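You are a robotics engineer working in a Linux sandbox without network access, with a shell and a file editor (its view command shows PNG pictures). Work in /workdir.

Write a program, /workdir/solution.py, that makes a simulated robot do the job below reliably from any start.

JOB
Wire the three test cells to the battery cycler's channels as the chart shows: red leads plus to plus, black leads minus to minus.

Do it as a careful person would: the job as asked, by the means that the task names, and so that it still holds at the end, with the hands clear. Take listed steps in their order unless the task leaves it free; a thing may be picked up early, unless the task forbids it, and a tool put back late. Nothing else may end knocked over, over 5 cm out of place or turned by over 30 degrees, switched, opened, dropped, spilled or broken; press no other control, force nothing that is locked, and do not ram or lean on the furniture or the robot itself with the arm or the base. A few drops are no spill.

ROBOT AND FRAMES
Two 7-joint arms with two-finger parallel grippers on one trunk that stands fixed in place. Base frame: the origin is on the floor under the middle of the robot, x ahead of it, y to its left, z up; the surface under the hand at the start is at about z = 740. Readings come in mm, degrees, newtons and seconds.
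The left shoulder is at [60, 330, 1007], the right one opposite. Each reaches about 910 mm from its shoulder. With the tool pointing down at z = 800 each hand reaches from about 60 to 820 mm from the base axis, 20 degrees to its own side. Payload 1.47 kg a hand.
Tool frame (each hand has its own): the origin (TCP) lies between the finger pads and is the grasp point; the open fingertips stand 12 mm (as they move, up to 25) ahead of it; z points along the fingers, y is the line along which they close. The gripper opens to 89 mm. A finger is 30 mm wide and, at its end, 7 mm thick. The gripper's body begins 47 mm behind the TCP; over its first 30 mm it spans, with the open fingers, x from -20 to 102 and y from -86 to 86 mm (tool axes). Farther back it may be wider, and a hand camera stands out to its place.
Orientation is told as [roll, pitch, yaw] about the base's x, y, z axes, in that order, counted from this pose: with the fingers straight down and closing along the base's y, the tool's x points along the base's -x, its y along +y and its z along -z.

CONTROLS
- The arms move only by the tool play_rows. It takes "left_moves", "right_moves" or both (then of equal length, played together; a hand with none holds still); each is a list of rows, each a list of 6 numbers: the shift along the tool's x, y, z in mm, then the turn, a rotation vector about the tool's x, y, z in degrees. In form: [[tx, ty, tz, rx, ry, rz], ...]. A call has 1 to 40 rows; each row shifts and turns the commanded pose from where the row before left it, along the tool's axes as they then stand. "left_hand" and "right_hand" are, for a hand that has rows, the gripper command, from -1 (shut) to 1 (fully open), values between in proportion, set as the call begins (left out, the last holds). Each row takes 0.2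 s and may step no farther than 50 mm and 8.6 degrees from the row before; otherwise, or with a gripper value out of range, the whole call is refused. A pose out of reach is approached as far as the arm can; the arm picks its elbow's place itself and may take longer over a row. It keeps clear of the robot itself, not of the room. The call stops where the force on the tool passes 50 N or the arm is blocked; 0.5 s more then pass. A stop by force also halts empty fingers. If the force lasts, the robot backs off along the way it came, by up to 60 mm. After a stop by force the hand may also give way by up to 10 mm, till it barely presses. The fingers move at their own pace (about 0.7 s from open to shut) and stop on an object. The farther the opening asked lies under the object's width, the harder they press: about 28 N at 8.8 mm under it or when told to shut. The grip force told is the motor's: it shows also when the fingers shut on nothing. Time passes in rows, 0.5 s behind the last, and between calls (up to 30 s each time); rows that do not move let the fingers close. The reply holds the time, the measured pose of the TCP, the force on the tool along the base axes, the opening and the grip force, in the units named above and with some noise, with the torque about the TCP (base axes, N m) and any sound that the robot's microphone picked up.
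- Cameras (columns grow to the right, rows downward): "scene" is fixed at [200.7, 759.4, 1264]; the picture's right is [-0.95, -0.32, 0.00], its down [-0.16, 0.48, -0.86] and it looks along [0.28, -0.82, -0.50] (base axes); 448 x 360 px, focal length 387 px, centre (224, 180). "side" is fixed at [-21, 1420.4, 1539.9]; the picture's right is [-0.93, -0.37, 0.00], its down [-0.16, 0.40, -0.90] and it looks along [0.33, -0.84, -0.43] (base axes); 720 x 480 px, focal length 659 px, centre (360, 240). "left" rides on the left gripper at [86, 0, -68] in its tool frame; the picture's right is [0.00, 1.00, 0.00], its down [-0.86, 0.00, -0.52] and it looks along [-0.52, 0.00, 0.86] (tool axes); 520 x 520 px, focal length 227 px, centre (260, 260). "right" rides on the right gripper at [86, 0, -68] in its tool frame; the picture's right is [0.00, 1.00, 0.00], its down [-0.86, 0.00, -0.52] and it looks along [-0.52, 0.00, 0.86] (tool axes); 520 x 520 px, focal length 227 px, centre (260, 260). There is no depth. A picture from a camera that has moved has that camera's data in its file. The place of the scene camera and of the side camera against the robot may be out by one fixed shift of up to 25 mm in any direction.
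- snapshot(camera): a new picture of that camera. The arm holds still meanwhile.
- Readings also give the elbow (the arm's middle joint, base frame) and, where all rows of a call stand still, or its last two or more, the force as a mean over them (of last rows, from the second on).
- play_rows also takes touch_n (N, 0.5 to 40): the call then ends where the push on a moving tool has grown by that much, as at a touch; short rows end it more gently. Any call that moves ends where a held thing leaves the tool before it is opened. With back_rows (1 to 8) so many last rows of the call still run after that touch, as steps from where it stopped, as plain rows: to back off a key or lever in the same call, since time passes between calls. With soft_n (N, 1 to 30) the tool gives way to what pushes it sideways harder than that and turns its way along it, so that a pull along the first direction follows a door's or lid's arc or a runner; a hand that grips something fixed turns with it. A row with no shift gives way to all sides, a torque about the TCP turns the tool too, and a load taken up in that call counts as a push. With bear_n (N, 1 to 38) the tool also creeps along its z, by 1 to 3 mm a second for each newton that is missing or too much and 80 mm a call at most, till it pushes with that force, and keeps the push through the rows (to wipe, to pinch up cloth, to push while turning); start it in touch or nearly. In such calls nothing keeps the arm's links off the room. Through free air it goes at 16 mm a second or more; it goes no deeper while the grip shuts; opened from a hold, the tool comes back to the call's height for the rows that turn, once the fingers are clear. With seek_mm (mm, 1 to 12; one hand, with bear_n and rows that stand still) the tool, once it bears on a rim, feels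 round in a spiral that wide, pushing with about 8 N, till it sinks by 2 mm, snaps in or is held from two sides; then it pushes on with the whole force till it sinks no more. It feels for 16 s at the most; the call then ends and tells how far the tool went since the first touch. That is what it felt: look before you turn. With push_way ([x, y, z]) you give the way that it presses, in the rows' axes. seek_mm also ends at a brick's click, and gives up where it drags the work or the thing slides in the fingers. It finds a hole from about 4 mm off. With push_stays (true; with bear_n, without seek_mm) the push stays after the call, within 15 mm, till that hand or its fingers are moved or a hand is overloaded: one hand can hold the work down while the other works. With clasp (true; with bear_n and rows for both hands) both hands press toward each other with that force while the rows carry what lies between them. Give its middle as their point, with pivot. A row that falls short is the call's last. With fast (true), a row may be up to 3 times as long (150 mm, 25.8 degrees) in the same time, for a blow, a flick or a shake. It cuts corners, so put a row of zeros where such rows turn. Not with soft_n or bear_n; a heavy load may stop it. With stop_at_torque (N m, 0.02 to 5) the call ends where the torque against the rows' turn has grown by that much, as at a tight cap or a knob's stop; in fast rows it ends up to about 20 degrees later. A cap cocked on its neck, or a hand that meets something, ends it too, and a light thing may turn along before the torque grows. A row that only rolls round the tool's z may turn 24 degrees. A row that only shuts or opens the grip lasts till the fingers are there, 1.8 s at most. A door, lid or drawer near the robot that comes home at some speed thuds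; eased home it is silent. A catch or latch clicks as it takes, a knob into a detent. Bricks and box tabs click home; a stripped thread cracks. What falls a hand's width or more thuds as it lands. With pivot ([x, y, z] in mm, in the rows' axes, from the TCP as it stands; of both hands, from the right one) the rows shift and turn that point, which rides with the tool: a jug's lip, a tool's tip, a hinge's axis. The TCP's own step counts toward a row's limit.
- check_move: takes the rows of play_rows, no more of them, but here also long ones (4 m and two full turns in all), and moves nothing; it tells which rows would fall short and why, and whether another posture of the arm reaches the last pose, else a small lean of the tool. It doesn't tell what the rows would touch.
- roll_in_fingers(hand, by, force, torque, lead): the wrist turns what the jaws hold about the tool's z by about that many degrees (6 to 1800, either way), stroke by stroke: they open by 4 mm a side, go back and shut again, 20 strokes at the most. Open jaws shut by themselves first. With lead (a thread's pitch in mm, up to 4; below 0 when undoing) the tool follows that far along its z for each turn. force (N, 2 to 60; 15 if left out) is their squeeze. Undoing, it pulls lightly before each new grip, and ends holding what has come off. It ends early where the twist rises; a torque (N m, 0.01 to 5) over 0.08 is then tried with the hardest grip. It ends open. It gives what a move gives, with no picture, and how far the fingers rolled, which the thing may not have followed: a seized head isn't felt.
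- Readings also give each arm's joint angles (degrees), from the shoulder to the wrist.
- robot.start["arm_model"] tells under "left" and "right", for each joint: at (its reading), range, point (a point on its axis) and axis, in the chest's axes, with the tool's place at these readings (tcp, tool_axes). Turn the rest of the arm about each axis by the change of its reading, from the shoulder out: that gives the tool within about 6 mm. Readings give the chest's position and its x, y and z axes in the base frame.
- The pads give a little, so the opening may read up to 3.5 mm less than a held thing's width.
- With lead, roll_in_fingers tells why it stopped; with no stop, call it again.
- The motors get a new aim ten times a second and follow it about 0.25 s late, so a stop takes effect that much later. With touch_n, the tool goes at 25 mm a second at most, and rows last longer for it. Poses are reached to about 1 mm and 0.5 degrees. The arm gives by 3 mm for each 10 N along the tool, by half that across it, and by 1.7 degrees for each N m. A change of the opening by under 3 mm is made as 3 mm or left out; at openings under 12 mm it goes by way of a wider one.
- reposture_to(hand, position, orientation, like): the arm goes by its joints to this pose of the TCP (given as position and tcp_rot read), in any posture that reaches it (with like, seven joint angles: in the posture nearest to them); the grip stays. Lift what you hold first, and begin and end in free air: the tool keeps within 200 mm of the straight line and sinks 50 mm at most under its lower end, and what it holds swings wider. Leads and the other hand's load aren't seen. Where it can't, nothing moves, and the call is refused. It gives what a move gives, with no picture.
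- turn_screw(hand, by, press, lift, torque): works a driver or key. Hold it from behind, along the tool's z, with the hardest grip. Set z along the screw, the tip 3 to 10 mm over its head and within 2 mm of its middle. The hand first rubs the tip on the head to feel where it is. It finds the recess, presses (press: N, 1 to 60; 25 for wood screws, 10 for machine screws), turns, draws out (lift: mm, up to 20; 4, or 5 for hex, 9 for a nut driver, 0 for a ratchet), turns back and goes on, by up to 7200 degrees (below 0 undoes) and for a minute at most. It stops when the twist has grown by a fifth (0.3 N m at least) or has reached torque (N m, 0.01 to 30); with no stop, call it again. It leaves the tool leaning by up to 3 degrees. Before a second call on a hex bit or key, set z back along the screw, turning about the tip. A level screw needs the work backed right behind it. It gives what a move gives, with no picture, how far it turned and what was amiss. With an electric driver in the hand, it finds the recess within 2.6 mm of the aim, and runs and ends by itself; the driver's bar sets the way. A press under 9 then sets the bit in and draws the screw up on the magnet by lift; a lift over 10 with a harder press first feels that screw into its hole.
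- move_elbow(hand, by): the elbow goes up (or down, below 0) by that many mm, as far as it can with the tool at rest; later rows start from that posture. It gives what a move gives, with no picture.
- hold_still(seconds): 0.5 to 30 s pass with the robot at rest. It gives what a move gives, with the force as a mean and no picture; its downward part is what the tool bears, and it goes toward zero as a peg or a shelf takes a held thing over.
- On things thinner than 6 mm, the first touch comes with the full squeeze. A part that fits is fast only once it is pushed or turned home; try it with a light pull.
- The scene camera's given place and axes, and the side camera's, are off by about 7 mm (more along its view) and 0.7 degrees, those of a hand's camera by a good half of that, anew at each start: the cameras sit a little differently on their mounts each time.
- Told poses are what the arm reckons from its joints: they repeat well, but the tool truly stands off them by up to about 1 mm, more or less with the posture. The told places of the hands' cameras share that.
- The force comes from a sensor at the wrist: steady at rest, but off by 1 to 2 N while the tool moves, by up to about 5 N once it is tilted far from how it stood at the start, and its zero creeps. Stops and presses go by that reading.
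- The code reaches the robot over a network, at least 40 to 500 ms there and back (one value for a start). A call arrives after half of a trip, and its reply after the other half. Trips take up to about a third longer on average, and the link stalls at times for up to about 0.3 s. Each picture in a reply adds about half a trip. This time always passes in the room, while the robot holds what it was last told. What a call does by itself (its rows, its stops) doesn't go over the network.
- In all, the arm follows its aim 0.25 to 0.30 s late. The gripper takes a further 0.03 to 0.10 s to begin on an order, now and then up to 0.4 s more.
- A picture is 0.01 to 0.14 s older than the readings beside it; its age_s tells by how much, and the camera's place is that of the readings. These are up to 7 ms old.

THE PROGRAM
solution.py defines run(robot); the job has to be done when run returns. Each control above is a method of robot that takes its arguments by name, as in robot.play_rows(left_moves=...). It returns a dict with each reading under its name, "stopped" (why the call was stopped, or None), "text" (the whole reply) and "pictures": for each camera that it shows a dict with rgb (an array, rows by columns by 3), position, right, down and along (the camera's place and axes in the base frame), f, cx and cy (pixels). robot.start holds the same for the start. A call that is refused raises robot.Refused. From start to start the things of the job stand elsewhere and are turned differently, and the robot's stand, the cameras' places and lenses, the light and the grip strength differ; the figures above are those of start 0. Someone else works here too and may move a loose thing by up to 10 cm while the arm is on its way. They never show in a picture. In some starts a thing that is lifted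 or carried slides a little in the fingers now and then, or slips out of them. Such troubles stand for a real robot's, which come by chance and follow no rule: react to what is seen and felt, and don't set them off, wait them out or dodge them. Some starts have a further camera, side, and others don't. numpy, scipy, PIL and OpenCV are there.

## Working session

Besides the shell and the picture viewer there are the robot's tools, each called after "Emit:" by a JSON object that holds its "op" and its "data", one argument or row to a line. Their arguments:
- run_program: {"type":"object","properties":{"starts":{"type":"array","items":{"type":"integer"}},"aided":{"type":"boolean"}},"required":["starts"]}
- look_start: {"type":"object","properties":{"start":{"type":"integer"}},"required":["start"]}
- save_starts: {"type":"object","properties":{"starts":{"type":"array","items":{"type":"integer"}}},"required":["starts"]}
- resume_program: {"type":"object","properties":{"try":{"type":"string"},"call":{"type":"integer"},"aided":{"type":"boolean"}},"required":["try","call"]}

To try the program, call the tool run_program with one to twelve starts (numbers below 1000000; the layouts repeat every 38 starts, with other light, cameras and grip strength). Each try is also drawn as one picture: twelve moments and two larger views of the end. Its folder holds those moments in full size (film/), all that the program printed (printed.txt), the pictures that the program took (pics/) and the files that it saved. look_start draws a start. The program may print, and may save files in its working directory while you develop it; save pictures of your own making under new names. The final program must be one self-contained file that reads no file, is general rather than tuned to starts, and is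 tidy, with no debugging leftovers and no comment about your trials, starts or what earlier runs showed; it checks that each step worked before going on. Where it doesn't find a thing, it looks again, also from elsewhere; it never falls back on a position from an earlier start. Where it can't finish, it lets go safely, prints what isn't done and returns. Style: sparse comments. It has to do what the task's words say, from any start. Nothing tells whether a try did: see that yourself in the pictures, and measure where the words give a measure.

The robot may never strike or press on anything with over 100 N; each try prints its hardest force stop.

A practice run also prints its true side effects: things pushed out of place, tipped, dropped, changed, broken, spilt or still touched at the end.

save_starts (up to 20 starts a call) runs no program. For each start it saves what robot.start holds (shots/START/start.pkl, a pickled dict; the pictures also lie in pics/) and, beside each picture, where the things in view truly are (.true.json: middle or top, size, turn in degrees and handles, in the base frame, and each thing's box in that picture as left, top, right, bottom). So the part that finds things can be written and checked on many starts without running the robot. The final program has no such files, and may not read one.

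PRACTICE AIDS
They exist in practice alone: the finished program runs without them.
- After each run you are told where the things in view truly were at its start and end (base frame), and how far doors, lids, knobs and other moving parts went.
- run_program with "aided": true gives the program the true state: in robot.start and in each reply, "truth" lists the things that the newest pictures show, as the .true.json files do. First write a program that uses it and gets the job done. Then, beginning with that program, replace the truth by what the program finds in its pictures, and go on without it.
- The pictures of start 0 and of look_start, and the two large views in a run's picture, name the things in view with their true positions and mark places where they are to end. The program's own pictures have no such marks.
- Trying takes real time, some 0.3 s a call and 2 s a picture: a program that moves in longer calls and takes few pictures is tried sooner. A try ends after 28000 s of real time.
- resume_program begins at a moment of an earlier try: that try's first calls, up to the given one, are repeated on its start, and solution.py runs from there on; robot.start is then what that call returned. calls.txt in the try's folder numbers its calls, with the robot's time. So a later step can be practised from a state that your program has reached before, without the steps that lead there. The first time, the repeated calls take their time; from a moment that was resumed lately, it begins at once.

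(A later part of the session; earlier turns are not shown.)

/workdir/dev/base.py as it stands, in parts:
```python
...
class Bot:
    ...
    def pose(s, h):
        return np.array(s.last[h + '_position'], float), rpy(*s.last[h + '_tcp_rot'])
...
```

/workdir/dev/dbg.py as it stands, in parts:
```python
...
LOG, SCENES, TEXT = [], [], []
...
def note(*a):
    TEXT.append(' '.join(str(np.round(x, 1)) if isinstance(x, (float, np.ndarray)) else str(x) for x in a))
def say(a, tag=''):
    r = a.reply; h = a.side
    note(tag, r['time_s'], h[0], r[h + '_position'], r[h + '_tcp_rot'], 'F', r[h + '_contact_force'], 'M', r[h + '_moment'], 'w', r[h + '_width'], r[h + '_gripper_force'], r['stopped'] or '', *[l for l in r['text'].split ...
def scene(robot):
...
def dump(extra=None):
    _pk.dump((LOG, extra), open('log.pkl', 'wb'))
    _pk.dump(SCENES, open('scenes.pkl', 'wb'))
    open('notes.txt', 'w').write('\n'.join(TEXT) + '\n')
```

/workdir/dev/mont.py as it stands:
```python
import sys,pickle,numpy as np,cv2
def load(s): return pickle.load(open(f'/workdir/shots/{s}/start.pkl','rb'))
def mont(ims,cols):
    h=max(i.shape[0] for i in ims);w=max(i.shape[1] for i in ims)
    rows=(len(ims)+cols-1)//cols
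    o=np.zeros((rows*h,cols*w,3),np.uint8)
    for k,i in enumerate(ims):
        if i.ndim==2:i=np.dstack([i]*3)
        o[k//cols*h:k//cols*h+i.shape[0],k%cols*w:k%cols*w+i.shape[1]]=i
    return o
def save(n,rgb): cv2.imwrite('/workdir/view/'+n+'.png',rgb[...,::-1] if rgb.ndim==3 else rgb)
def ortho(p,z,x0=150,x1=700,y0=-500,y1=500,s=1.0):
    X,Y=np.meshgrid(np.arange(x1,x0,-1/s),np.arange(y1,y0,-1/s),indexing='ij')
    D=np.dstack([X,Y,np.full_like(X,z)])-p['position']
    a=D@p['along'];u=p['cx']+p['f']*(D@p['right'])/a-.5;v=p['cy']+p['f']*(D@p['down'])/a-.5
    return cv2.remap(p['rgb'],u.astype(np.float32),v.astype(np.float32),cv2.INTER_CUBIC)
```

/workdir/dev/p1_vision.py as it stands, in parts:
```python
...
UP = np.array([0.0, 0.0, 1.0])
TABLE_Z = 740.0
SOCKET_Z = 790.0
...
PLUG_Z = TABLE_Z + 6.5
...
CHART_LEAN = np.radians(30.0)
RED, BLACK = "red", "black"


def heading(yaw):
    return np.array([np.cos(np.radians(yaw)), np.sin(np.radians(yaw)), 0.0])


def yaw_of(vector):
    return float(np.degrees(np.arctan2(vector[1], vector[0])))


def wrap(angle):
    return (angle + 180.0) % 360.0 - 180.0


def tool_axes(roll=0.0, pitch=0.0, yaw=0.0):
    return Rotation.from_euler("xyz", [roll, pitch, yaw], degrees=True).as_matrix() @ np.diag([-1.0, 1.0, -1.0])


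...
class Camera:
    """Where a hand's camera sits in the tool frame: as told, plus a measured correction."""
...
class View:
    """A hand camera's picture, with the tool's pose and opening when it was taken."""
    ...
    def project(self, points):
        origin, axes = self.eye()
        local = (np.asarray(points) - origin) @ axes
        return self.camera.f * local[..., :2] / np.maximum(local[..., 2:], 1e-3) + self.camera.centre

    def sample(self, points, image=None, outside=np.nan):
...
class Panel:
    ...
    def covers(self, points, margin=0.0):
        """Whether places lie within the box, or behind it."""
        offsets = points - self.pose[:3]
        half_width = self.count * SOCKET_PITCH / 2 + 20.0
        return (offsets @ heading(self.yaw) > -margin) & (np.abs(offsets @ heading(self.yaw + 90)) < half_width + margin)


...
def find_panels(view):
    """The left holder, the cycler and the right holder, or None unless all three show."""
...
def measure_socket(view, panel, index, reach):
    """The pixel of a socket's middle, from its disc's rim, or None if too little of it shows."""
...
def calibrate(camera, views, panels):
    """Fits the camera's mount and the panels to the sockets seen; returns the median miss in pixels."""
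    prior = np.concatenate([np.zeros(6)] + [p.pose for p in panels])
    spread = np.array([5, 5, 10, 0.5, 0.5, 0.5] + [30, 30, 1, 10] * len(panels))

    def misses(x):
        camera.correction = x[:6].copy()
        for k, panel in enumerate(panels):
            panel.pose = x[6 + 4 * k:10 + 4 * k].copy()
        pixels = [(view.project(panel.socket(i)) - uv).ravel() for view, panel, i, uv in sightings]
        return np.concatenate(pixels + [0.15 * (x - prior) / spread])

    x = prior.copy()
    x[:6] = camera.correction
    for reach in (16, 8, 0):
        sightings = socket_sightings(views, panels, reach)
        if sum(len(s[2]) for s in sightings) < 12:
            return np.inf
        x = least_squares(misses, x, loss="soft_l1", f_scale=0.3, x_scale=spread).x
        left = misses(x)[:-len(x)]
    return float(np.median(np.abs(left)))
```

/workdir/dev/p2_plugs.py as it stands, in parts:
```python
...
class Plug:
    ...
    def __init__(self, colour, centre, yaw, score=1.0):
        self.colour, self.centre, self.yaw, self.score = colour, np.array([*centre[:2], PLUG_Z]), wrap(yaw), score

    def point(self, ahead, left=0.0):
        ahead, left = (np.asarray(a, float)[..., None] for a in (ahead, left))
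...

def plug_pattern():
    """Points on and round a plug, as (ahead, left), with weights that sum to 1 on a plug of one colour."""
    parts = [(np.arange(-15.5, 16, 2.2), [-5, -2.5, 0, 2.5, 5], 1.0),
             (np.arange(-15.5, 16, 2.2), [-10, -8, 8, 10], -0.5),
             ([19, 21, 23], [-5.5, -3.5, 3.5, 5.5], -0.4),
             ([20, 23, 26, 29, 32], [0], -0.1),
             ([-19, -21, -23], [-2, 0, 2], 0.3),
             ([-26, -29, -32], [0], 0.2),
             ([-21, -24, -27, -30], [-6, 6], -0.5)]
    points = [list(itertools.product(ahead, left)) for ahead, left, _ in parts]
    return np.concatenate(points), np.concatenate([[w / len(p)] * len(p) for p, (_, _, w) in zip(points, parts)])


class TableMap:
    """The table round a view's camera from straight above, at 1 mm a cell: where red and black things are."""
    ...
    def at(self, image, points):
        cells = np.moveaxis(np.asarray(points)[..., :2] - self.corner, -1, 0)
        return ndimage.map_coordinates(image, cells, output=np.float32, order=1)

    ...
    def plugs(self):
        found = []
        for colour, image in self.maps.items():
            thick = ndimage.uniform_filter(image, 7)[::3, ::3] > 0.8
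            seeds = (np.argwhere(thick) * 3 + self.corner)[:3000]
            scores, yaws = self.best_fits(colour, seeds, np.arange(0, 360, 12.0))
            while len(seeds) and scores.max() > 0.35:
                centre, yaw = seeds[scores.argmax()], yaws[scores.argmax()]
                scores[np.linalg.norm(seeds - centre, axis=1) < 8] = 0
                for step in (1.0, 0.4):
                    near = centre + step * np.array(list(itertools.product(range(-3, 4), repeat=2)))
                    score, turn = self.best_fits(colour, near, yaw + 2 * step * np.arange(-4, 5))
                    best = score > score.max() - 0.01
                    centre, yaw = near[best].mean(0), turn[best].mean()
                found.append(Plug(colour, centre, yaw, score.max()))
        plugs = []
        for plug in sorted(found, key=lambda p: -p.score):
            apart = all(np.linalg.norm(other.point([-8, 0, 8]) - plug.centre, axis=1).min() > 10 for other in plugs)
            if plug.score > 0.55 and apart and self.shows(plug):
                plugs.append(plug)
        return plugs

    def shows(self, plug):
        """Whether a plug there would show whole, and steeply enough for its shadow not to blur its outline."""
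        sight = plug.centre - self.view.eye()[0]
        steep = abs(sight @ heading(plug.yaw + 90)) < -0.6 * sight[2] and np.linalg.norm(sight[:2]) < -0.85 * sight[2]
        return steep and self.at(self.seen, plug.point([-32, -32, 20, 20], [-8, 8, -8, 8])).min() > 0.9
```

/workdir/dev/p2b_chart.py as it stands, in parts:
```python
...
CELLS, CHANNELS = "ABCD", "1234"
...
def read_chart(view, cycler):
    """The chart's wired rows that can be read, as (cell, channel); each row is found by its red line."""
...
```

```bash
cd /workdir; cat > dev/p3_motion.py <<'E'


# ---------------------------------------------------------------- arms

class Trouble(Exception):
    """A step didn't work."""


def at_height(place, z):
    return np.array([place[0], place[1], z])


def down(yaw):
    return np.array([0.0, 0.0, yaw])


class Arm:
    """One arm. Rows add to the commanded pose, so that pose is kept as `aim` and `aim_angles`."""

    def __init__(self, robot, side):
        self.robot, self.side, self.reply = robot, side, robot.start
        self.sign = 1 if side == "left" else -1
        self.shoulder = np.add(robot.start["arm_model"][side]["point"][0], robot.start["chest position"])
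        self.camera = None
        self.aim, self.aim_angles = self.read("position"), self.read("tcp_rot")

    def read(self, name):
        return np.array(self.reply[f"{self.side}_{name}"], float)

    @property
    def position(self):
        return self.read("position")

    @property
    def angles(self):
        return self.aim_angles + wrap(self.read("tcp_rot") - self.aim_angles)

    @property
    def axes(self):
        return tool_axes(*self.angles)

    @property
    def width(self):
        return float(self.read("width"))

    def stretch(self, places):
        return np.linalg.norm((np.asarray(places) - self.shoulder)[..., :2], axis=-1)

    def wrist_yaw(self, yaw):
        """The same yaw, counted the way this wrist can turn to it."""
        return self.sign * ((self.sign * yaw + 90.0) % 360.0 - 90.0)

    @staticmethod
    def rows(start, start_angles, position, angles, step, turn_step):
        way, turn = position - start, angles - start_angles
        count = int(max(np.linalg.norm(way) / step, np.abs(turn).sum() / turn_step)) + 1
        axes = [tool_axes(*start_angles + turn * i / count) for i in range(count + 1)]
        return [[*(now.T @ way / count).tolist(), *Rotation.from_matrix(now.T @ then).as_rotvec(degrees=True).tolist()]
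                for now, then in zip(axes, axes[1:])]

    def move(self, position, angles=None, step=40.0, width=None, **options):
        """Goes straight toward a pose; returns whether it got there without a stop."""
        position = np.array(position, float)
        angles = self.aim_angles if angles is None else np.array(angles, float)
        start, start_angles = self.aim, self.aim_angles
        rows = self.rows(start, start_angles, position, angles, step, 7.5)
        if width is not None:
            options[f"{self.side}_hand"] = float(np.clip(width / 44.5 - 1, -1, 1))
        for first in range(0, len(rows), 40):
            self.reply = self.robot.play_rows(**{f"{self.side}_moves": rows[first:first + 40]}, **options)
            if self.reply["stopped"] or "out of reach" in self.reply["text"]:
                self.aim_angles = (start_angles + angles) / 2
                self.relax()
                return False
        self.aim, self.aim_angles = position, angles
        return True

    def relax(self):
        self.aim, self.aim_angles = self.position, self.angles

    def settle(self, position, angles):
        """Takes out what is left between the measured pose and the wanted one, in free air."""
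        for _ in range(2):
            if np.linalg.norm(self.position - position) > 0.8 or np.abs(self.angles - angles).max() > 0.6:
                self.relax()
                self.move(position, angles, touch_n=GUARD)

    def reaches(self, *poses):
        """Whether the tool can go through these (position, angles) one after the other."""
        poses = [(self.aim, self.aim_angles), *poses]
        rows = [row for start, end in zip(poses, poses[1:]) for row in self.rows(*start, *end, 1000.0, 90.0)]
        return "fall short" not in self.robot.check_move(**{f"{self.side}_moves": rows})["text"]

    def grip(self, width):
        self.move(self.aim, width=width)
        return self.width

    def rise(self, z):
        self.move(at_height(self.aim, max(self.aim[2], z)))

    def force(self):
        self.reply = self.robot.hold_still(seconds=0.5)
        return self.read("contact_force")

    def look(self):
        self.force()
        picture = self.robot.snapshot(camera=self.side)["pictures"][self.side]
        self.camera = self.camera or Camera(picture, self.position, self.axes)
        return View(picture["rgb"], self.camera, self.position, self.axes, self.width)
E
cat >> dev/p2_plugs.py <<'E'

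    def cord(self, plug, length=130.0, step=5.0):
        """The plug's cord as far as it shows, traced back from the plug as (point, yaw toward the plug)."""
        point, yaw, path = plug.point(-27.0), plug.yaw, []
        turns = np.arange(-24.0, 25.0, 3.0)
        for _ in range(int(length / step)):
            rays = point - np.array([heading(yaw + turn) for turn in turns])[:, None] * np.arange(3.0, 14.0)[:, None]
            beside = 2.0 * np.array([heading(yaw + turn + 90) for turn in turns])[:, None]
            own = (2 * self.at(self.maps[plug.colour], rays) + self.at(self.solid, rays + beside)
                   + self.at(self.solid, rays - beside) + self.at(self.solid, rays)).mean(1) / 5
            if own.max() < 0.25:
                break
            yaw += turns[np.argmax(own - 0.1 * (turns / 24) ** 2)]
            point = point - step * heading(yaw)
            path.append((point, yaw))
        return path

    def draw(self, image, points, thickness, value):
        cells = np.rint(np.asarray(points)[:, 1::-1] - self.corner[::-1]).astype(np.int32)
        cv2.polylines(image, [cells], False, value, thickness)

    def clutter(self, plug, others, filled):
        """Where a finger coming down might meet anything but this plug and its own cord.

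        One picture doesn't tell a cord's height, so near filled sockets it counts at every height it may hang at.
        """
        foreign = (self.solid > 0.6).astype(np.uint8)
        self.draw(foreign, plug.point([-13, 9]), 22, 0)
        self.draw(foreign, [plug.point(32), plug.point(-27), *[point for point, _ in self.cord(plug)]], 11, 0)
        foreign = cv2.morphologyEx(foreign, cv2.MORPH_OPEN, np.ones((2, 2), np.uint8)).astype(np.float32)
        hanging = np.zeros(foreign.shape, np.uint8)
        for socket in filled:
            self.draw(hanging, socket.point([0, 60]), 330, 1)
        clutter, eye = foreign.copy(), self.view.eye()[0]
        for z in np.arange(PLUG_Z + 7, SOCKET_Z, 7):
            scale = (eye[2] - z) / (eye[2] - PLUG_Z)
            shift = (1 - scale) * (eye[:2] - self.corner)[::-1]
            raised = cv2.warpAffine(foreign, np.column_stack([scale * np.eye(2), shift]), foreign.shape)
            clutter = np.maximum(clutter, raised * hanging)
        for other in others:
            self.draw(clutter, other.point([-27, 34]), 5, 1)
        for socket in filled:
            self.draw(clutter, socket.point([0, 25]), 44, 1)
            self.draw(clutter, socket.point([0, 60]), 8, 1)
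        return clutter

    def overlap(self, image, places, yaw, *areas):
        """How many square mm of the image lie in these (rear, front, half width) areas, set at each place."""
        spots = np.concatenate([np.mgrid[rear:front + 0.1:2, -half:half + 0.1:2].reshape(2, -1).T for rear, front, half in areas])
        return 4 * self.at(image, np.asarray(places)[..., None, :] + spots @ [heading(yaw), heading(yaw + 90)]).sum(-1)
E
cat >> dev/p1_vision.py <<'E'


def refit(panel, view, indices):
    """Corrects a panel's place from these of its sockets; returns the ones that showed."""
    prior = panel.pose.copy()

    def misses(x):
        panel.pose = prior + [x[0], x[1], 0.0, x[2]]
        pixels = view.project(panel.socket(np.array(list(found)))) - list(found.values())
        return np.r_[pixels.ravel(), 0.3 * x / [10.0, 10.0, 1.0]]

    for reach in (12, 0):
        found = {i: measure_socket(view, panel, i, reach) for i in indices}
        found = {i: uv for i, uv in found.items() if uv is not None}
        if not found or np.abs(misses(least_squares(misses, np.zeros(3), loss="soft_l1", f_scale=0.5).x)).max() > 2:
            panel.pose = prior
            return []
    return list(found)
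E
python3 - <<'E'
s=open('/workdir/dev/p1_vision.py').read()
s=s.replace('''RED, BLACK = "red", "black"
''','''RED, BLACK = "red", "black"

BARREL_WIDTH = 12.7
PIN_TIP = 35.0
CORD_LENGTH = 450.0
GRIP_BACK = 4.0
FINGERS = (-16, 16, 19)
PIN_LANE = (18, 42, 9)

GRASP_Z = TABLE_Z + 26.2
CARRY_Z = TABLE_Z + 110.0
HOVER_Z = TABLE_Z + 140.0
ARM_REACH = 700.0
OPENING = 20.0
GUARD = 6.0
''')
s=s.replace("[30, 30, 1, 10]","[30, 30, 0.5, 10]")
open('/workdir/dev/p1_vision.py','w').write(s)
E
cat > dev/p4_plan.py <<'E'


# ---------------------------------------------------------------- leads and their order

class Socket:
    def __init__(self, panel, index, name):
        self.panel, self.index, self.name = panel, index, name
        self.plug, self.failures = None, 0

    def point(self, out=0.0):
        return self.panel.point(self.panel.offset(self.index), 0.0, out)


class Lead:
    """Two plugs on one cord, and the two sockets that they are to join."""

    def __init__(self, plugs, sockets):
        self.plugs, self.sockets = plugs, sockets
        self.bend = np.mean([plug.point(-CORD_LENGTH / 2) for plug in plugs], 0)

    def cord_after(self, socket, other_end):
        """Roughly how the cord will run once one plug is in this socket; other_end is a plug or a socket."""
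        near = socket.point([44, 95])
        far = other_end.point([95, 44] if isinstance(other_end, Socket) else [-78, -27])
        bends = np.linspace((near[1] + far[0]) / 2, self.bend, 20)
        lengths = np.linalg.norm(bends - near[1], axis=1) + np.linalg.norm(bends - far[0], axis=1)
        corners = [*near, bends[np.abs(lengths + 102 - CORD_LENGTH).argmin()], *far]
        return np.concatenate([np.linspace(a, b, 12) for a, b in zip(corners, corners[1:])])[:, :2]


def pair_up(plugs):
    """Splits plugs of one colour into the pairs that lie closest side by side."""
    def cost(order):
        return sum(np.linalg.norm(a.point([0, -60]) - b.point([0, -60])) for a, b in zip(order[::2], order[1::2]))

    best = min(itertools.permutations(plugs), key=cost)
    return sorted(zip(best[::2], best[1::2]), key=lambda pair: pair[0].centre[1] + pair[1].centre[1])


def next_step(leads):
    """The (plug, socket) to join next, so that as few cords as possible come to lie over loose plugs."""
    plugs = [plug for lead in leads for plug in lead.plugs]
    centres = np.array([plug.centre[:2] for plug in plugs])
    steps = []
    for lead in leads:
        for (plug, other), (socket, opposite) in itertools.product(*map(itertools.permutations, (lead.plugs, lead.sockets))):
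            for second in (False, True):
                cord = lead.cord_after(socket, opposite if second else other)
                gaps = np.linalg.norm(centres[:, None] - cord, axis=2)
                gaps[plugs.index(other), len(cord) // 2:] = np.inf
                risks = dict(zip(plugs, 1 / (1 + (gaps.min(1) / 28) ** 4)))
                effort = np.linalg.norm(socket.point(17) - plug.centre) / 600
                effort += not second and np.linalg.norm(socket.point(17) - other.centre) > 0.7 * CORD_LENGTH
                steps.append((plug, socket, (other, opposite), second, effort, risks))
    done = frozenset((socket.plug, socket) for lead in leads for socket in lead.sockets if socket.plug)
    beam, choice = {done: (0.0, None)}, None
    while beam:
        choice, following = min(beam.values(), key=lambda entry: entry[0])[1], {}
        for state, (cost, first) in beam.items():
            used = {thing for pair in state for thing in pair}
            for plug, socket, mate, second, effort, risks in steps:
                if plug in used or socket in used or socket.failures >= MAX_FAILURES or (mate in state) != second:
                    continue
                total = cost + effort + sum(risk for other, risk in risks.items() if other not in used and other is not plug)
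                total += 0.0 if first else 0.5 * socket.failures
                if total < following.get(state | {(plug, socket)}, (np.inf,))[0]:
                    following[state | {(plug, socket)}] = (total, first or (plug, socket))
        beam = dict(sorted(following.items(), key=lambda item: item[1][0])[:400])
    return choice
E
sed -i 's/^GUARD = 6.0/GUARD = 6.0\nMAX_FAILURES = 8/' dev/p1_vision.py
cat > dev/p5_job.py <<'E'


# ---------------------------------------------------------------- the job

class Job:
    def __init__(self, robot):
        self.arms = [Arm(robot, "left"), Arm(robot, "right")]
        self.arm = None
        self.panels, self.leads, self.wiring = None, [], []
        self.resting_pose = None

    @property
    def sockets(self):
        return [socket for lead in self.leads for socket in lead.sockets]

    @property
    def filled(self):
        return [socket for socket in self.sockets if socket.plug]

    @property
    def loose(self):
        return [plug for lead in self.leads for plug in lead.plugs if all(s.plug is not plug for s in lead.sockets)]

    def park(self, arm):
        arm.rise(HOVER_Z + 20)
        arm.move([380, 400 * arm.sign, 1020], down(0))

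    def use(self, arm):
        if arm is not self.arm:
            self.park(self.arms[arm is self.arms[0]])
            self.arm = arm
        return arm

    def nearest_arm(self, place):
        return min(self.arms, key=lambda arm: arm.stretch(place))

    # ------------------------------------------------------------ looking

    def find_boxes(self):
        arm = self.arm
        arm.rise(HOVER_Z + 20)
        for place, pitch in (([380, 0, 1040], -15), ([330, 40, 1060], -22), ([400, -40, 1090], -15), ([330, 0, 980], -25)):
            arm.move(place, [0, pitch, 0], width=89)
            panels = find_panels(arm.look())
            if panels:
                return panels
        raise Trouble("the cycler and the two cell holders weren't found")

    def calibrate_camera(self, arm):
        panels = [self.panels[1 - arm.sign], self.panels[1]]
        middle = (panels[0].pose[:3] + panels[1].pose[:3]) / 2
        poses = [((-110, 0, 90), (0, -30, 0)), ((-90, 60, 70), (0, -10, -25)), ((-90, -60, 70), (0, -10, 25)),
                 ((-70, 0, 75), (20, 0, 0)), ((-70, 0, 75), (-20, 0, 0))]
        arm.move([380, 0, 1040], [0, -15, 0], width=89)
        views = [arm.look()]
        for shift in (0, -25):
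            for offset, angles in poses:
                arm.move(middle + offset + [shift, shift * arm.sign, 0], angles)
                views.append(arm.look())
            if calibrate(arm.camera, views, panels) < 0.5:
                return
        raise Trouble(f"the sockets couldn't be measured with the {arm.side} camera")

    def read_wiring(self):
        arm, cycler = self.arm, self.panels[1]
        arm.rise(1000)
        for ahead, left, z in ((60, 0, 1020), (40, 70, 1020), (40, -70, 1020), (20, 0, 960), (90, 0, 1050)):
            arm.move([cycler.pose[0] + ahead, cycler.pose[1] + left, z], [0, -50, 0], width=89)
            rows = read_chart(arm.look(), cycler)
            if len(rows) == len(dict(rows)) == len({channel for _, channel in rows}) == 3:
                return rows
        raise Trouble("the chart couldn't be read")

    def sweep(self, arm, back=85.0):
        """Looks over the table on this arm's side, yielding a map from each place."""
        holder, cycler = self.panels[1 - arm.sign], self.panels[1]
        self.use(arm).rise(930)
        for aside in (60, 210, 360, 510):
            face = np.interp(aside, [100, 260], [cycler.pose[0], holder.pose[0]])
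            arm.move([face - back, cycler.pose[1] + arm.sign * aside, 930], down(0), width=OPENING)
            yield TableMap(arm.look(), self.panels)

    def survey(self):
        self.use(self.arms[0])
        self.panels = self.find_boxes()
        seen = []
        for arm in self.arms:
            self.calibrate_camera(self.use(arm))
            self.wiring = self.wiring or self.read_wiring()
            seen += [plug for table in self.sweep(arm) for plug in table.plugs()]
        for back in (45.0, 170.0, 250.0, None):
            plugs = {colour: distinct(p for p in seen if p.colour == colour and p.score > 0.7)[:6] for colour in (RED, BLACK)}
            if all(len(found) == 6 for found in plugs.values()):
                break
            if back is None:
                raise Trouble("not all of the six leads were found")
            seen += [plug for arm in self.arms for table in self.sweep(arm, back) for plug in table.plugs()]
        for pole, (colour, sign) in enumerate(((RED, "+"), (BLACK, "-"))):
            links = []
            for cell, channel in self.wiring:
                holder, place = divmod(CELLS.index(cell), 2)
                links.append([Socket(self.panels[2 * holder], 2 * place + pole, f"cell {cell} {sign}"),
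                              Socket(self.panels[1], 2 * CHANNELS.index(channel) + pole, f"CH {channel} {sign}")])
            links.sort(key=lambda link: link[0].point()[1] + link[1].point()[1])
            self.leads += [Lead(pair, link) for pair, link in zip(pair_up(plugs[colour]), links)]

    def track(self, table):
        """Moves the loose plugs to where this map shows them; returns those that it shows."""
        shown, found = [], table.plugs()
        for colour in (RED, BLACK):
            known = [plug for plug in self.loose if plug.colour == colour]
            fresh = [plug for plug in found if plug.colour == colour]
            gaps = np.array([[np.linalg.norm(a.centre - b.centre) for b in fresh] for a in known]).reshape(len(known), len(fresh))
            for i, j in zip(*linear_sum_assignment(np.sqrt(gaps))):
                if gaps[i, j] < 25 or fresh[j].score > 0.72:
                    known[i].centre, known[i].yaw = fresh[j].centre, fresh[j].yaw
                    shown.append(known[i])
        return shown

    def hover(self, plug, ahead=0.0, left=0.0):
        arm = self.arm if self.arm.stretch(plug.centre) < ARM_REACH else self.use(self.nearest_arm(plug.centre))
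        arm.rise(HOVER_Z)
        yaw = arm.sign * np.clip(arm.sign * plug.yaw, -15, 40)
        arm.move(at_height(plug.centre + ahead * heading(yaw) + left * heading(yaw + 90), HOVER_Z), down(yaw), width=OPENING)
        return TableMap(arm.look(), self.panels)

    def locate(self, plug):
        """A map from right over the plug, wherever it has got to."""
        asides = (self.hover(plug, *aside) for aside in ((0, 60), (0, -60), (45, 0), (-80, 0)))
        sweeps = (table for back in (60.0, 170.0, 280.0) for arm in self.arms for table in self.sweep(arm, back))
        elsewhere = itertools.chain(asides, sweeps)
        for _ in range(6):
            expected, table = plug.centre, self.hover(plug)
            if plug in self.track(table):
                if np.linalg.norm(plug.centre - expected) < 25:
                    return table
                continue
            table = next((table for table in elsewhere if plug in self.track(table)), None)
            if table is None:
                break
            if np.linalg.norm(plug.centre - table.view.position) < 160:
                return table
        raise Trouble(f"a {plug.colour} plug wasn't found")

    # ------------------------------------------------------------ handling

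    def hand_fits(self, places, yaw):
        """Whether the finger links and the camera stay off the boxes with the fingers on the table here."""
        outline = np.array([[22, 0], [22, 68], [22, -68], [-15, 68], [-15, -68], [-90, 20], [-90, -20]])
        points = np.asarray(places)[..., None, :] + outline @ [heading(yaw), heading(yaw + 90)]
        return ~np.any([panel.covers(points, 2.0).any(-1) for panel in self.panels], 0)

    def can_grasp(self, arm, place, yaw):
        poses = [(at_height(place, z), down(yaw)) for z in (HOVER_Z, GRASP_Z)]
        return abs(yaw) < 200 and self.hand_fits(place, yaw) and arm.reaches(*poses)

    def lower_onto(self, place, yaw, opening):
        """Brings the open fingers down at a place; returns how far over the table they stopped."""
        arm = self.arm
        arm.move(at_height(place, HOVER_Z), down(yaw), width=opening)
        arm.move(at_height(place, CARRY_Z - 20))
        arm.settle(at_height(place, CARRY_Z - 20), down(yaw))
        arm.move(at_height(place, GRASP_Z), down(yaw), touch_n=4.0)
        return arm.position[2] - GRASP_Z

    def shift(self, plug, table, clutter, taker):
        """Draws a plug that is hemmed in, askew or too far off to a clear place where `taker` can pick it up."""
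        arm = self.arm
        holds = [(plug.point(ahead), plug.yaw, OPENING, abs(ahead + GRIP_BACK) / 4) for ahead in (-GRIP_BACK, 6, 16, -14, -24)]
        holds += [(point, yaw, 14.0, 8.0 + 2 * i) for i, (point, yaw) in enumerate(table.cord(plug)[3:-3:2])]
        holds.sort(key=lambda h: h[3] + table.overlap(clutter, h[0], h[1], (-16, 16, h[2] / 2 + 9)) + 12 * plug.shifts * np.random.rand())
        for (hold, along, opening, _), flip in itertools.product(holds, (0, 180)):
            yaw = arm.wrist_yaw(along + flip)
            if self.can_grasp(arm, hold, yaw):
                break
        else:
            raise Trouble(f"a {plug.colour} plug can't be reached")
        new_yaw = arm.sign * flip + np.clip(yaw - arm.sign * flip, -15, 15)
        plug_yaw = wrap(new_yaw - flip)
        steps = np.mgrid[-140:141:10, -140:141:10, 0:1].reshape(3, -1).T
        goals = hold + steps
        grips = goals + (np.linalg.norm(plug.centre - hold) * np.sign((plug.centre - hold) @ heading(plug.yaw)) - GRIP_BACK) * heading(plug_yaw)
        ways = hold + steps[:, None] * np.linspace(0.2, 1, 5)[:, None]
        unknown = np.maximum(clutter, ~table.seen)
        cost = np.linalg.norm(steps, axis=1) / 4 + table.overlap(clutter, ways, along, FINGERS).mean(1) / 4
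        cost += table.overlap(unknown, grips, plug_yaw, FINGERS, PIN_LANE) + table.overlap(unknown, grips, plug_yaw, (-30, 50, 32)) / 6
        fits = self.hand_fits(goals, new_yaw) & self.hand_fits(grips + 35 * heading(plug_yaw), plug_yaw)
        fits &= (np.linalg.norm(steps, axis=1) > 25) & (grips[:, 0] > min(panel.pose[0] for panel in self.panels) - 240)
        cost += 1e4 * ~fits + 10 * (np.maximum(taker.stretch(grips), arm.stretch(goals)) - ARM_REACH + 25).clip(0)
        goal = goals[cost.argmin()]
        note('SHIFT', plug.colour, plug.centre, plug.yaw, 'hold', hold, yaw, opening, 'goal', goal, new_yaw, cost.min()) #DBG
        plug.shifts += 1
        if self.lower_onto(hold, yaw, opening) < 5 and arm.grip(0) > 1.5:
            say(arm, 'held') #DBG
            self.resting_pose = (at_height(arm.aim, GRASP_Z), down(yaw))
            arm.move(arm.aim + 4 * UP, touch_n=GUARD)
            arm.move(at_height(goal, arm.aim[2]), down(new_yaw), touch_n=GUARD)
            say(arm, 'drawn') #DBG
            plug.centre, plug.yaw = at_height(arm.position + grips[cost.argmin()] - goal, PLUG_Z), plug_yaw
            self.resting_pose = (at_height(arm.aim, GRASP_Z), arm.aim_angles)
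        else: say(arm, 'not held') #DBG
        self.let_go()

    def let_go(self):
        """Sets down whatever the hand holds, opens it and lifts it clear."""
        arm = self.arm
        if self.resting_pose and arm.width > 1.5:
            position, angles = self.resting_pose
            if np.linalg.norm((arm.aim - position)[:2]) > 5:
                arm.move(at_height(arm.aim, max(arm.aim[2], min(CARRY_Z, arm.aim[2] + 45))), touch_n=GUARD)
                arm.move(at_height(position, arm.aim[2]), angles, touch_n=2 * GUARD)
            arm.move(at_height(arm.aim, position[2] + 0.5), touch_n=4.0)
        self.resting_pose = None
        arm.grip(OPENING + 2)
        arm.rise(HOVER_Z)

    def pick_up(self, plug, socket):
        """Takes the plug squarely by its barrel; returns its pin's tip in the tool frame."""
        for _ in range(6):
            arms = [arm for arm in self.arms if arm.stretch(socket.point(20)) < ARM_REACH] or [self.nearest_arm(socket.point())]
            arm = min(arms, key=lambda a: max(a.stretch([socket.point(20), plug.centre])) + 4 * max(-a.sign * plug.yaw - 20, 0))
            self.use(arm if arm.stretch(plug.centre) < ARM_REACH else self.nearest_arm(plug.centre))
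            table = self.locate(plug)
            clutter = table.clutter(plug, [other for other in self.loose if other is not plug], self.filled)
            grip, yaw = plug.point(-GRIP_BACK), arm.wrist_yaw(plug.yaw)
            blocked = table.overlap(clutter, grip, yaw, FINGERS, PIN_LANE)
            note('at', plug.colour, plug.centre, plug.yaw, 'blocked', float(blocked)); keep(table, clutter, plug) #DBG
            if blocked < 10 and not plug.awkward and arm.stretch(grip) < ARM_REACH and self.can_grasp(self.use(arm), grip, yaw):
                break
            self.shift(plug, table, clutter, arm)
            plug.awkward = False
        else:
            raise Trouble(f"a {plug.colour} plug couldn't be got clear of the cords")
        plug.awkward = self.lower_onto(grip, yaw, OPENING) > 1.5 or abs(arm.grip(0) - BARREL_WIDTH) > 1.0
        say(arm, 'grip') #DBG
        if plug.awkward:
            raise Trouble(f"a {plug.colour} plug wasn't gripped squarely")
        self.resting_pose = (arm.aim, arm.aim_angles)
        return np.array([-PIN_TIP - GRIP_BACK, 0.0, arm.position[2] - PLUG_Z])

    def carry(self, plug, position, angles=None):
        arm = self.arm
        arrived = arm.move(position, angles, touch_n=GUARD)
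        if not arrived: say(arm, 'carry stop') #DBG
        if abs(arm.width - BARREL_WIDTH) > 1.5 or "left the" in (arm.reply["stopped"] or ""):
            plug.centre = at_height(arm.position, PLUG_Z)
            raise Trouble(f"a {plug.colour} plug slipped")
        if not arrived:
            raise Trouble(f"a {plug.colour} lead caught on something")

    def plug_in(self, plug, socket, tip):
        arm, panel = self.arm, socket.panel

        def tool_at(depth):
            return socket.point(-depth) - tool_axes(yaw=panel.yaw) @ tip

        def depth():
            return (arm.position + arm.axes @ tip - socket.point()) @ heading(panel.yaw)

        self.carry(plug, at_height(arm.aim, CARRY_Z))
        free = [i for i in range(panel.count) if all((s.panel, s.index) != (panel, i) for s in self.filled)]
        toward = np.sign((arm.aim - socket.point()) @ heading(panel.yaw + 90))
        for aside in (26 * toward, -20 * toward, 45 * toward):
            self.carry(plug, at_height(tool_at(-22) + aside * heading(panel.yaw + 90), CARRY_Z), down(panel.yaw))
            was = panel.pose.copy() #DBG
            shown = refit(panel, arm.look(), free)
            note('refit', shown, panel.pose - was) #DBG
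            if socket.index in shown or len(shown) > 1:
                break
        else:
            self.let_go()
            for panel, found in zip(self.panels, self.find_boxes()):
                if np.linalg.norm(found.pose[:2] - panel.pose[:2]) > 12 or abs(found.yaw - panel.yaw) > 5:
                    panel.pose = found.pose
            raise Trouble(f"{socket.name} wasn't where it had been")
        self.carry(plug, at_height(tool_at(-14), CARRY_Z), down(panel.yaw))
        self.carry(plug, tool_at(-10))
        arm.settle(tool_at(-8), down(panel.yaw))
        arm.look() #DBG
        arm.move(tool_at(9), down(panel.yaw), step=3.0, touch_n=11.0)
        say(arm, 'in %.1f' % depth()) #DBG
        seated, snapped = False, "snap" in arm.reply["text"]
        if depth() > 4.5:
            for target in (24, 27, 30, 33):
                arm.move(tool_at(target), down(panel.yaw), step=3.0)
                snapped |= "snap" in arm.reply["text"]
                push = -arm.read("contact_force") @ heading(panel.yaw)
                say(arm, 'home %d %.1f' % (target, depth())) #DBG
                seated = snapped and push > 10
                if seated or push > 26:
                    break
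        if not seated:
            arm.move(tool_at(-14), down(panel.yaw), step=5.0)
            arm.look() #DBG
            raise Trouble(f"a plug didn't go home in {socket.name}")
        arm.move(arm.position, arm.angles)
        say(arm, 'unload') #DBG
        self.resting_pose, socket.plug = None, plug
        self.let_go()

    def wire(self):
        while step := next_step(self.leads):
            plug, socket = step
            note('=====', plug.colour, plug.centre, '->', socket.name) #DBG
            try:
                self.plug_in(plug, socket, self.pick_up(plug, socket))
            except Trouble as trouble:
                print(f"Trying again: {trouble}.")
                note('TROUBLE', trouble) #DBG
                socket.failures += 1
                self.let_go()


def run(robot):
    job = Job(robot)
    try:
        job.survey()
        note(job.wiring, *[p.pose for p in job.panels], *[a.camera.correction for a in job.arms]) #DBG
        job.wire()
        undone = [socket.name for socket in job.sockets if not socket.plug]
        print(f"Not done: no plug in {', '.join(undone)}." if undone else "All three cells are wired.")
    except (Trouble, robot.Refused) as trouble:
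        print(f"Not done: {trouble}.")
        job.let_go()
    finally: dump([p.pose for p in job.panels]) #DBG
    final(job) #DBG
    for arm in job.arms:
        job.park(arm)
E
python3 - <<'E'
s=open('/workdir/dev/p2_plugs.py').read()
s=s.replace('''wrap(yaw), score
''','''wrap(yaw), score
        self.awkward, self.shifts = False, 0
''')
s=s.replace('''def plug_pattern():''','''def distinct(plugs):
    """The best sighting of each plug, best first."""
    kept = []
    for plug in sorted(plugs, key=lambda p: -p.score):
        if all(np.linalg.norm(other.point([-12, 0, 12]) - plug.centre, axis=1).min() > 10 for other in kept):
            kept.append(plug)
    return kept


def plug_pattern():''')
a=s.index('        plugs = []\n        for plug in sorted(found');b=s.index('    def shows')
s=s[:a]+'        return [plug for plug in distinct(found) if plug.score > 0.55 and self.shows(plug)]\n\n'+s[b:]
open('/workdir/dev/p2_plugs.py','w').write(s)
E
cat >> dev/dbg.py <<'E'
def keep(table, clutter, plug):
    X = np.stack(np.meshgrid(*[np.arange(len(clutter))] * 2, indexing='ij'), -1) + table.corner
    rgb = np.nan_to_num(table.view.sample(np.dstack([X, np.full(X.shape[:2], PLUG_Z)])))
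    rgb[..., 1] += 70 * clutter
    rgb = np.ascontiguousarray(rgb.clip(0, 255).astype(np.uint8))
    table.draw(rgb, plug.point(np.array([-20, 12, 12, -20, -20]), np.array([19, 19, -19, -19, 19])), 1, (255, 255, 0))
    c = table.cord(plug)
    if c: table.draw(rgb, [p for p, _ in c], 1, (255, 255, 255))
    i, j = (plug.centre[:2] - table.corner).astype(int)
    im = np.pad(rgb, ((200, 200), (200, 200), (0, 0)))[i + 50:i + 290, j + 90:j + 310][::-1, ::-1].copy()
    cv2.putText(im, str(len(LOG) - 1), (2, 14), 0, .5, (255, 255, 0), 1)
    SCENES.append(im)
def final(job):
    a = job.use(job.arms[0]); a.rise(950); a.move([job.panels[1].pose[0] - 130, job.panels[1].pose[1] + 130, 990], [0, -8, 0], width=89); a.look()
    a = job.use(job.arms[1]); a.rise(950); a.move([job.panels[1].pose[0] - 130, job.panels[1].pose[1] - 130, 990], [0, -8, 0], width=89); a.look()
    dump([p.pose for p in job.panels])
    print('shifts', sum(t.startswith('SHIFT') for t in TEXT), 'pics', len(LOG))
E
cat > dev/build.sh <<'E'
cd /workdir
if [ "$1" = final ]; then cat dev/p1_vision.py dev/p2_plugs.py dev/p2b_chart.py dev/p3_motion.py dev/p4_plan.py dev/p5_job.py | grep -v '#DBG' > solution.py
else cat dev/p1_vision.py dev/p2_plugs.py dev/p2b_chart.py dev/p3_motion.py dev/dbg.py dev/p4_plan.py dev/p5_job.py > solution.py; fi
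python3 -c "import ast;ast.parse(open('/workdir/solution.py').read())"
E
cat > dev/maps.py <<'E'
import sys;sys.path.insert(0,'/workdir/dev')
from mont import *
S=pickle.load(open('/workdir/runs/'+sys.argv[1]+'/scenes.pkl','rb'))
if len(sys.argv)>2: S=S[int(sys.argv[2]):int(sys.argv[3])]
save('m',mont(S,7))
E
sh dev/build.sh
```

```text
(no output)
```

Emit:
{"op": "run_program", "data": {
  "starts": [0]
}}

```text
start 0: the program ran to its end; ended at 1948 s after 1417 calls; force stops 0; side effects: none; picture: runs/012_start0/film.png
truly, at the start (base frame, mm): red test lead middle [278.0, 346.0, 743.0]; red banana plug middle [424.0, 319.0, 746.0], turned -111.0 degrees; red banana plug middle [405.0, 270.0, 746.0], turned -111.0 degrees; black test lead middle [343.0, 180.0, 743.0]; black banana plug middle [483.0, 229.0, 746.0], turned -81.0 degrees; black banana plug middle [492.0, 177.0, 746.0], turned -81.0 degrees; red test lead middle [338.0, 53.0, 743.0]; red banana plug middle [476.0, 109.0, 746.0], turned -78.0 degrees; red banana plug middle [487.0, 58.0, 746.0], turned -78.0 degrees; black test lead middle [365.0, -38.0, 743.0]; black banana plug middle [513.0, -20.0, 746.0], turned -93.0 degrees; black banana plug middle [510.0, -72.0, 746.0], turned -93.0 degrees; red test lead middle [341.0, -258.0, 743.0]; red banana plug middle [455.0, -164.0, 746.0], turned -61.0 degrees; red banana plug middle [481.0, -209.0, 746.0], turned -61.0 degrees; black test lead middle [375.0, -362.0, 743.0]
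truly, at the end (base frame, mm): red test lead middle [412.0, 210.0, 767.0]; red banana plug middle [555.0, 283.0, 790.0], turned -86.0 degrees; red banana plug middle [551.0, 141.0, 790.0], turned -88.0 degrees; black test lead middle [415.0, 176.0, 761.0]; black banana plug middle [557.0, 245.0, 790.0], turned -86.0 degrees; black banana plug middle [552.0, 103.0, 790.0], turned -89.0 degrees; red test lead middle [452.0, 72.0, 757.0]; red banana plug middle [554.0, -11.0, 790.0], turned -89.0 degrees; red banana plug middle [534.0, 113.0, 747.0], turned 22.0 degrees; black test lead middle [457.0, 133.0, 772.0]; black banana plug middle [555.0, -49.0, 790.0], turned -89.0 degrees; black banana plug middle [552.0, 321.0, 790.0], turned -86.0 degrees; red test lead middle [429.0, -197.0, 764.0]; red banana plug middle [557.0, -87.0, 790.0], turned -89.0 degrees; red banana plug middle [570.0, -300.0, 790.0], turned -90.0 degrees; black test lead middle [446.0, -239.0, 766.0]
Trying again: a plug didn't go home in CH 1 +.
Trying again: a plug didn't go home in cell A +.
Trying again: a red plug wasn't found.
Trying again: a red plug wasn't found.
Trying again: a red plug wasn't found.
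Trying again: a red plug wasn't found.
Trying again: a red plug wasn't found.
Trying again: a red plug wasn't found.
Trying again: a red plug wasn't found.
Not done: no plug in cell A +.
shifts 10 pics 294
```

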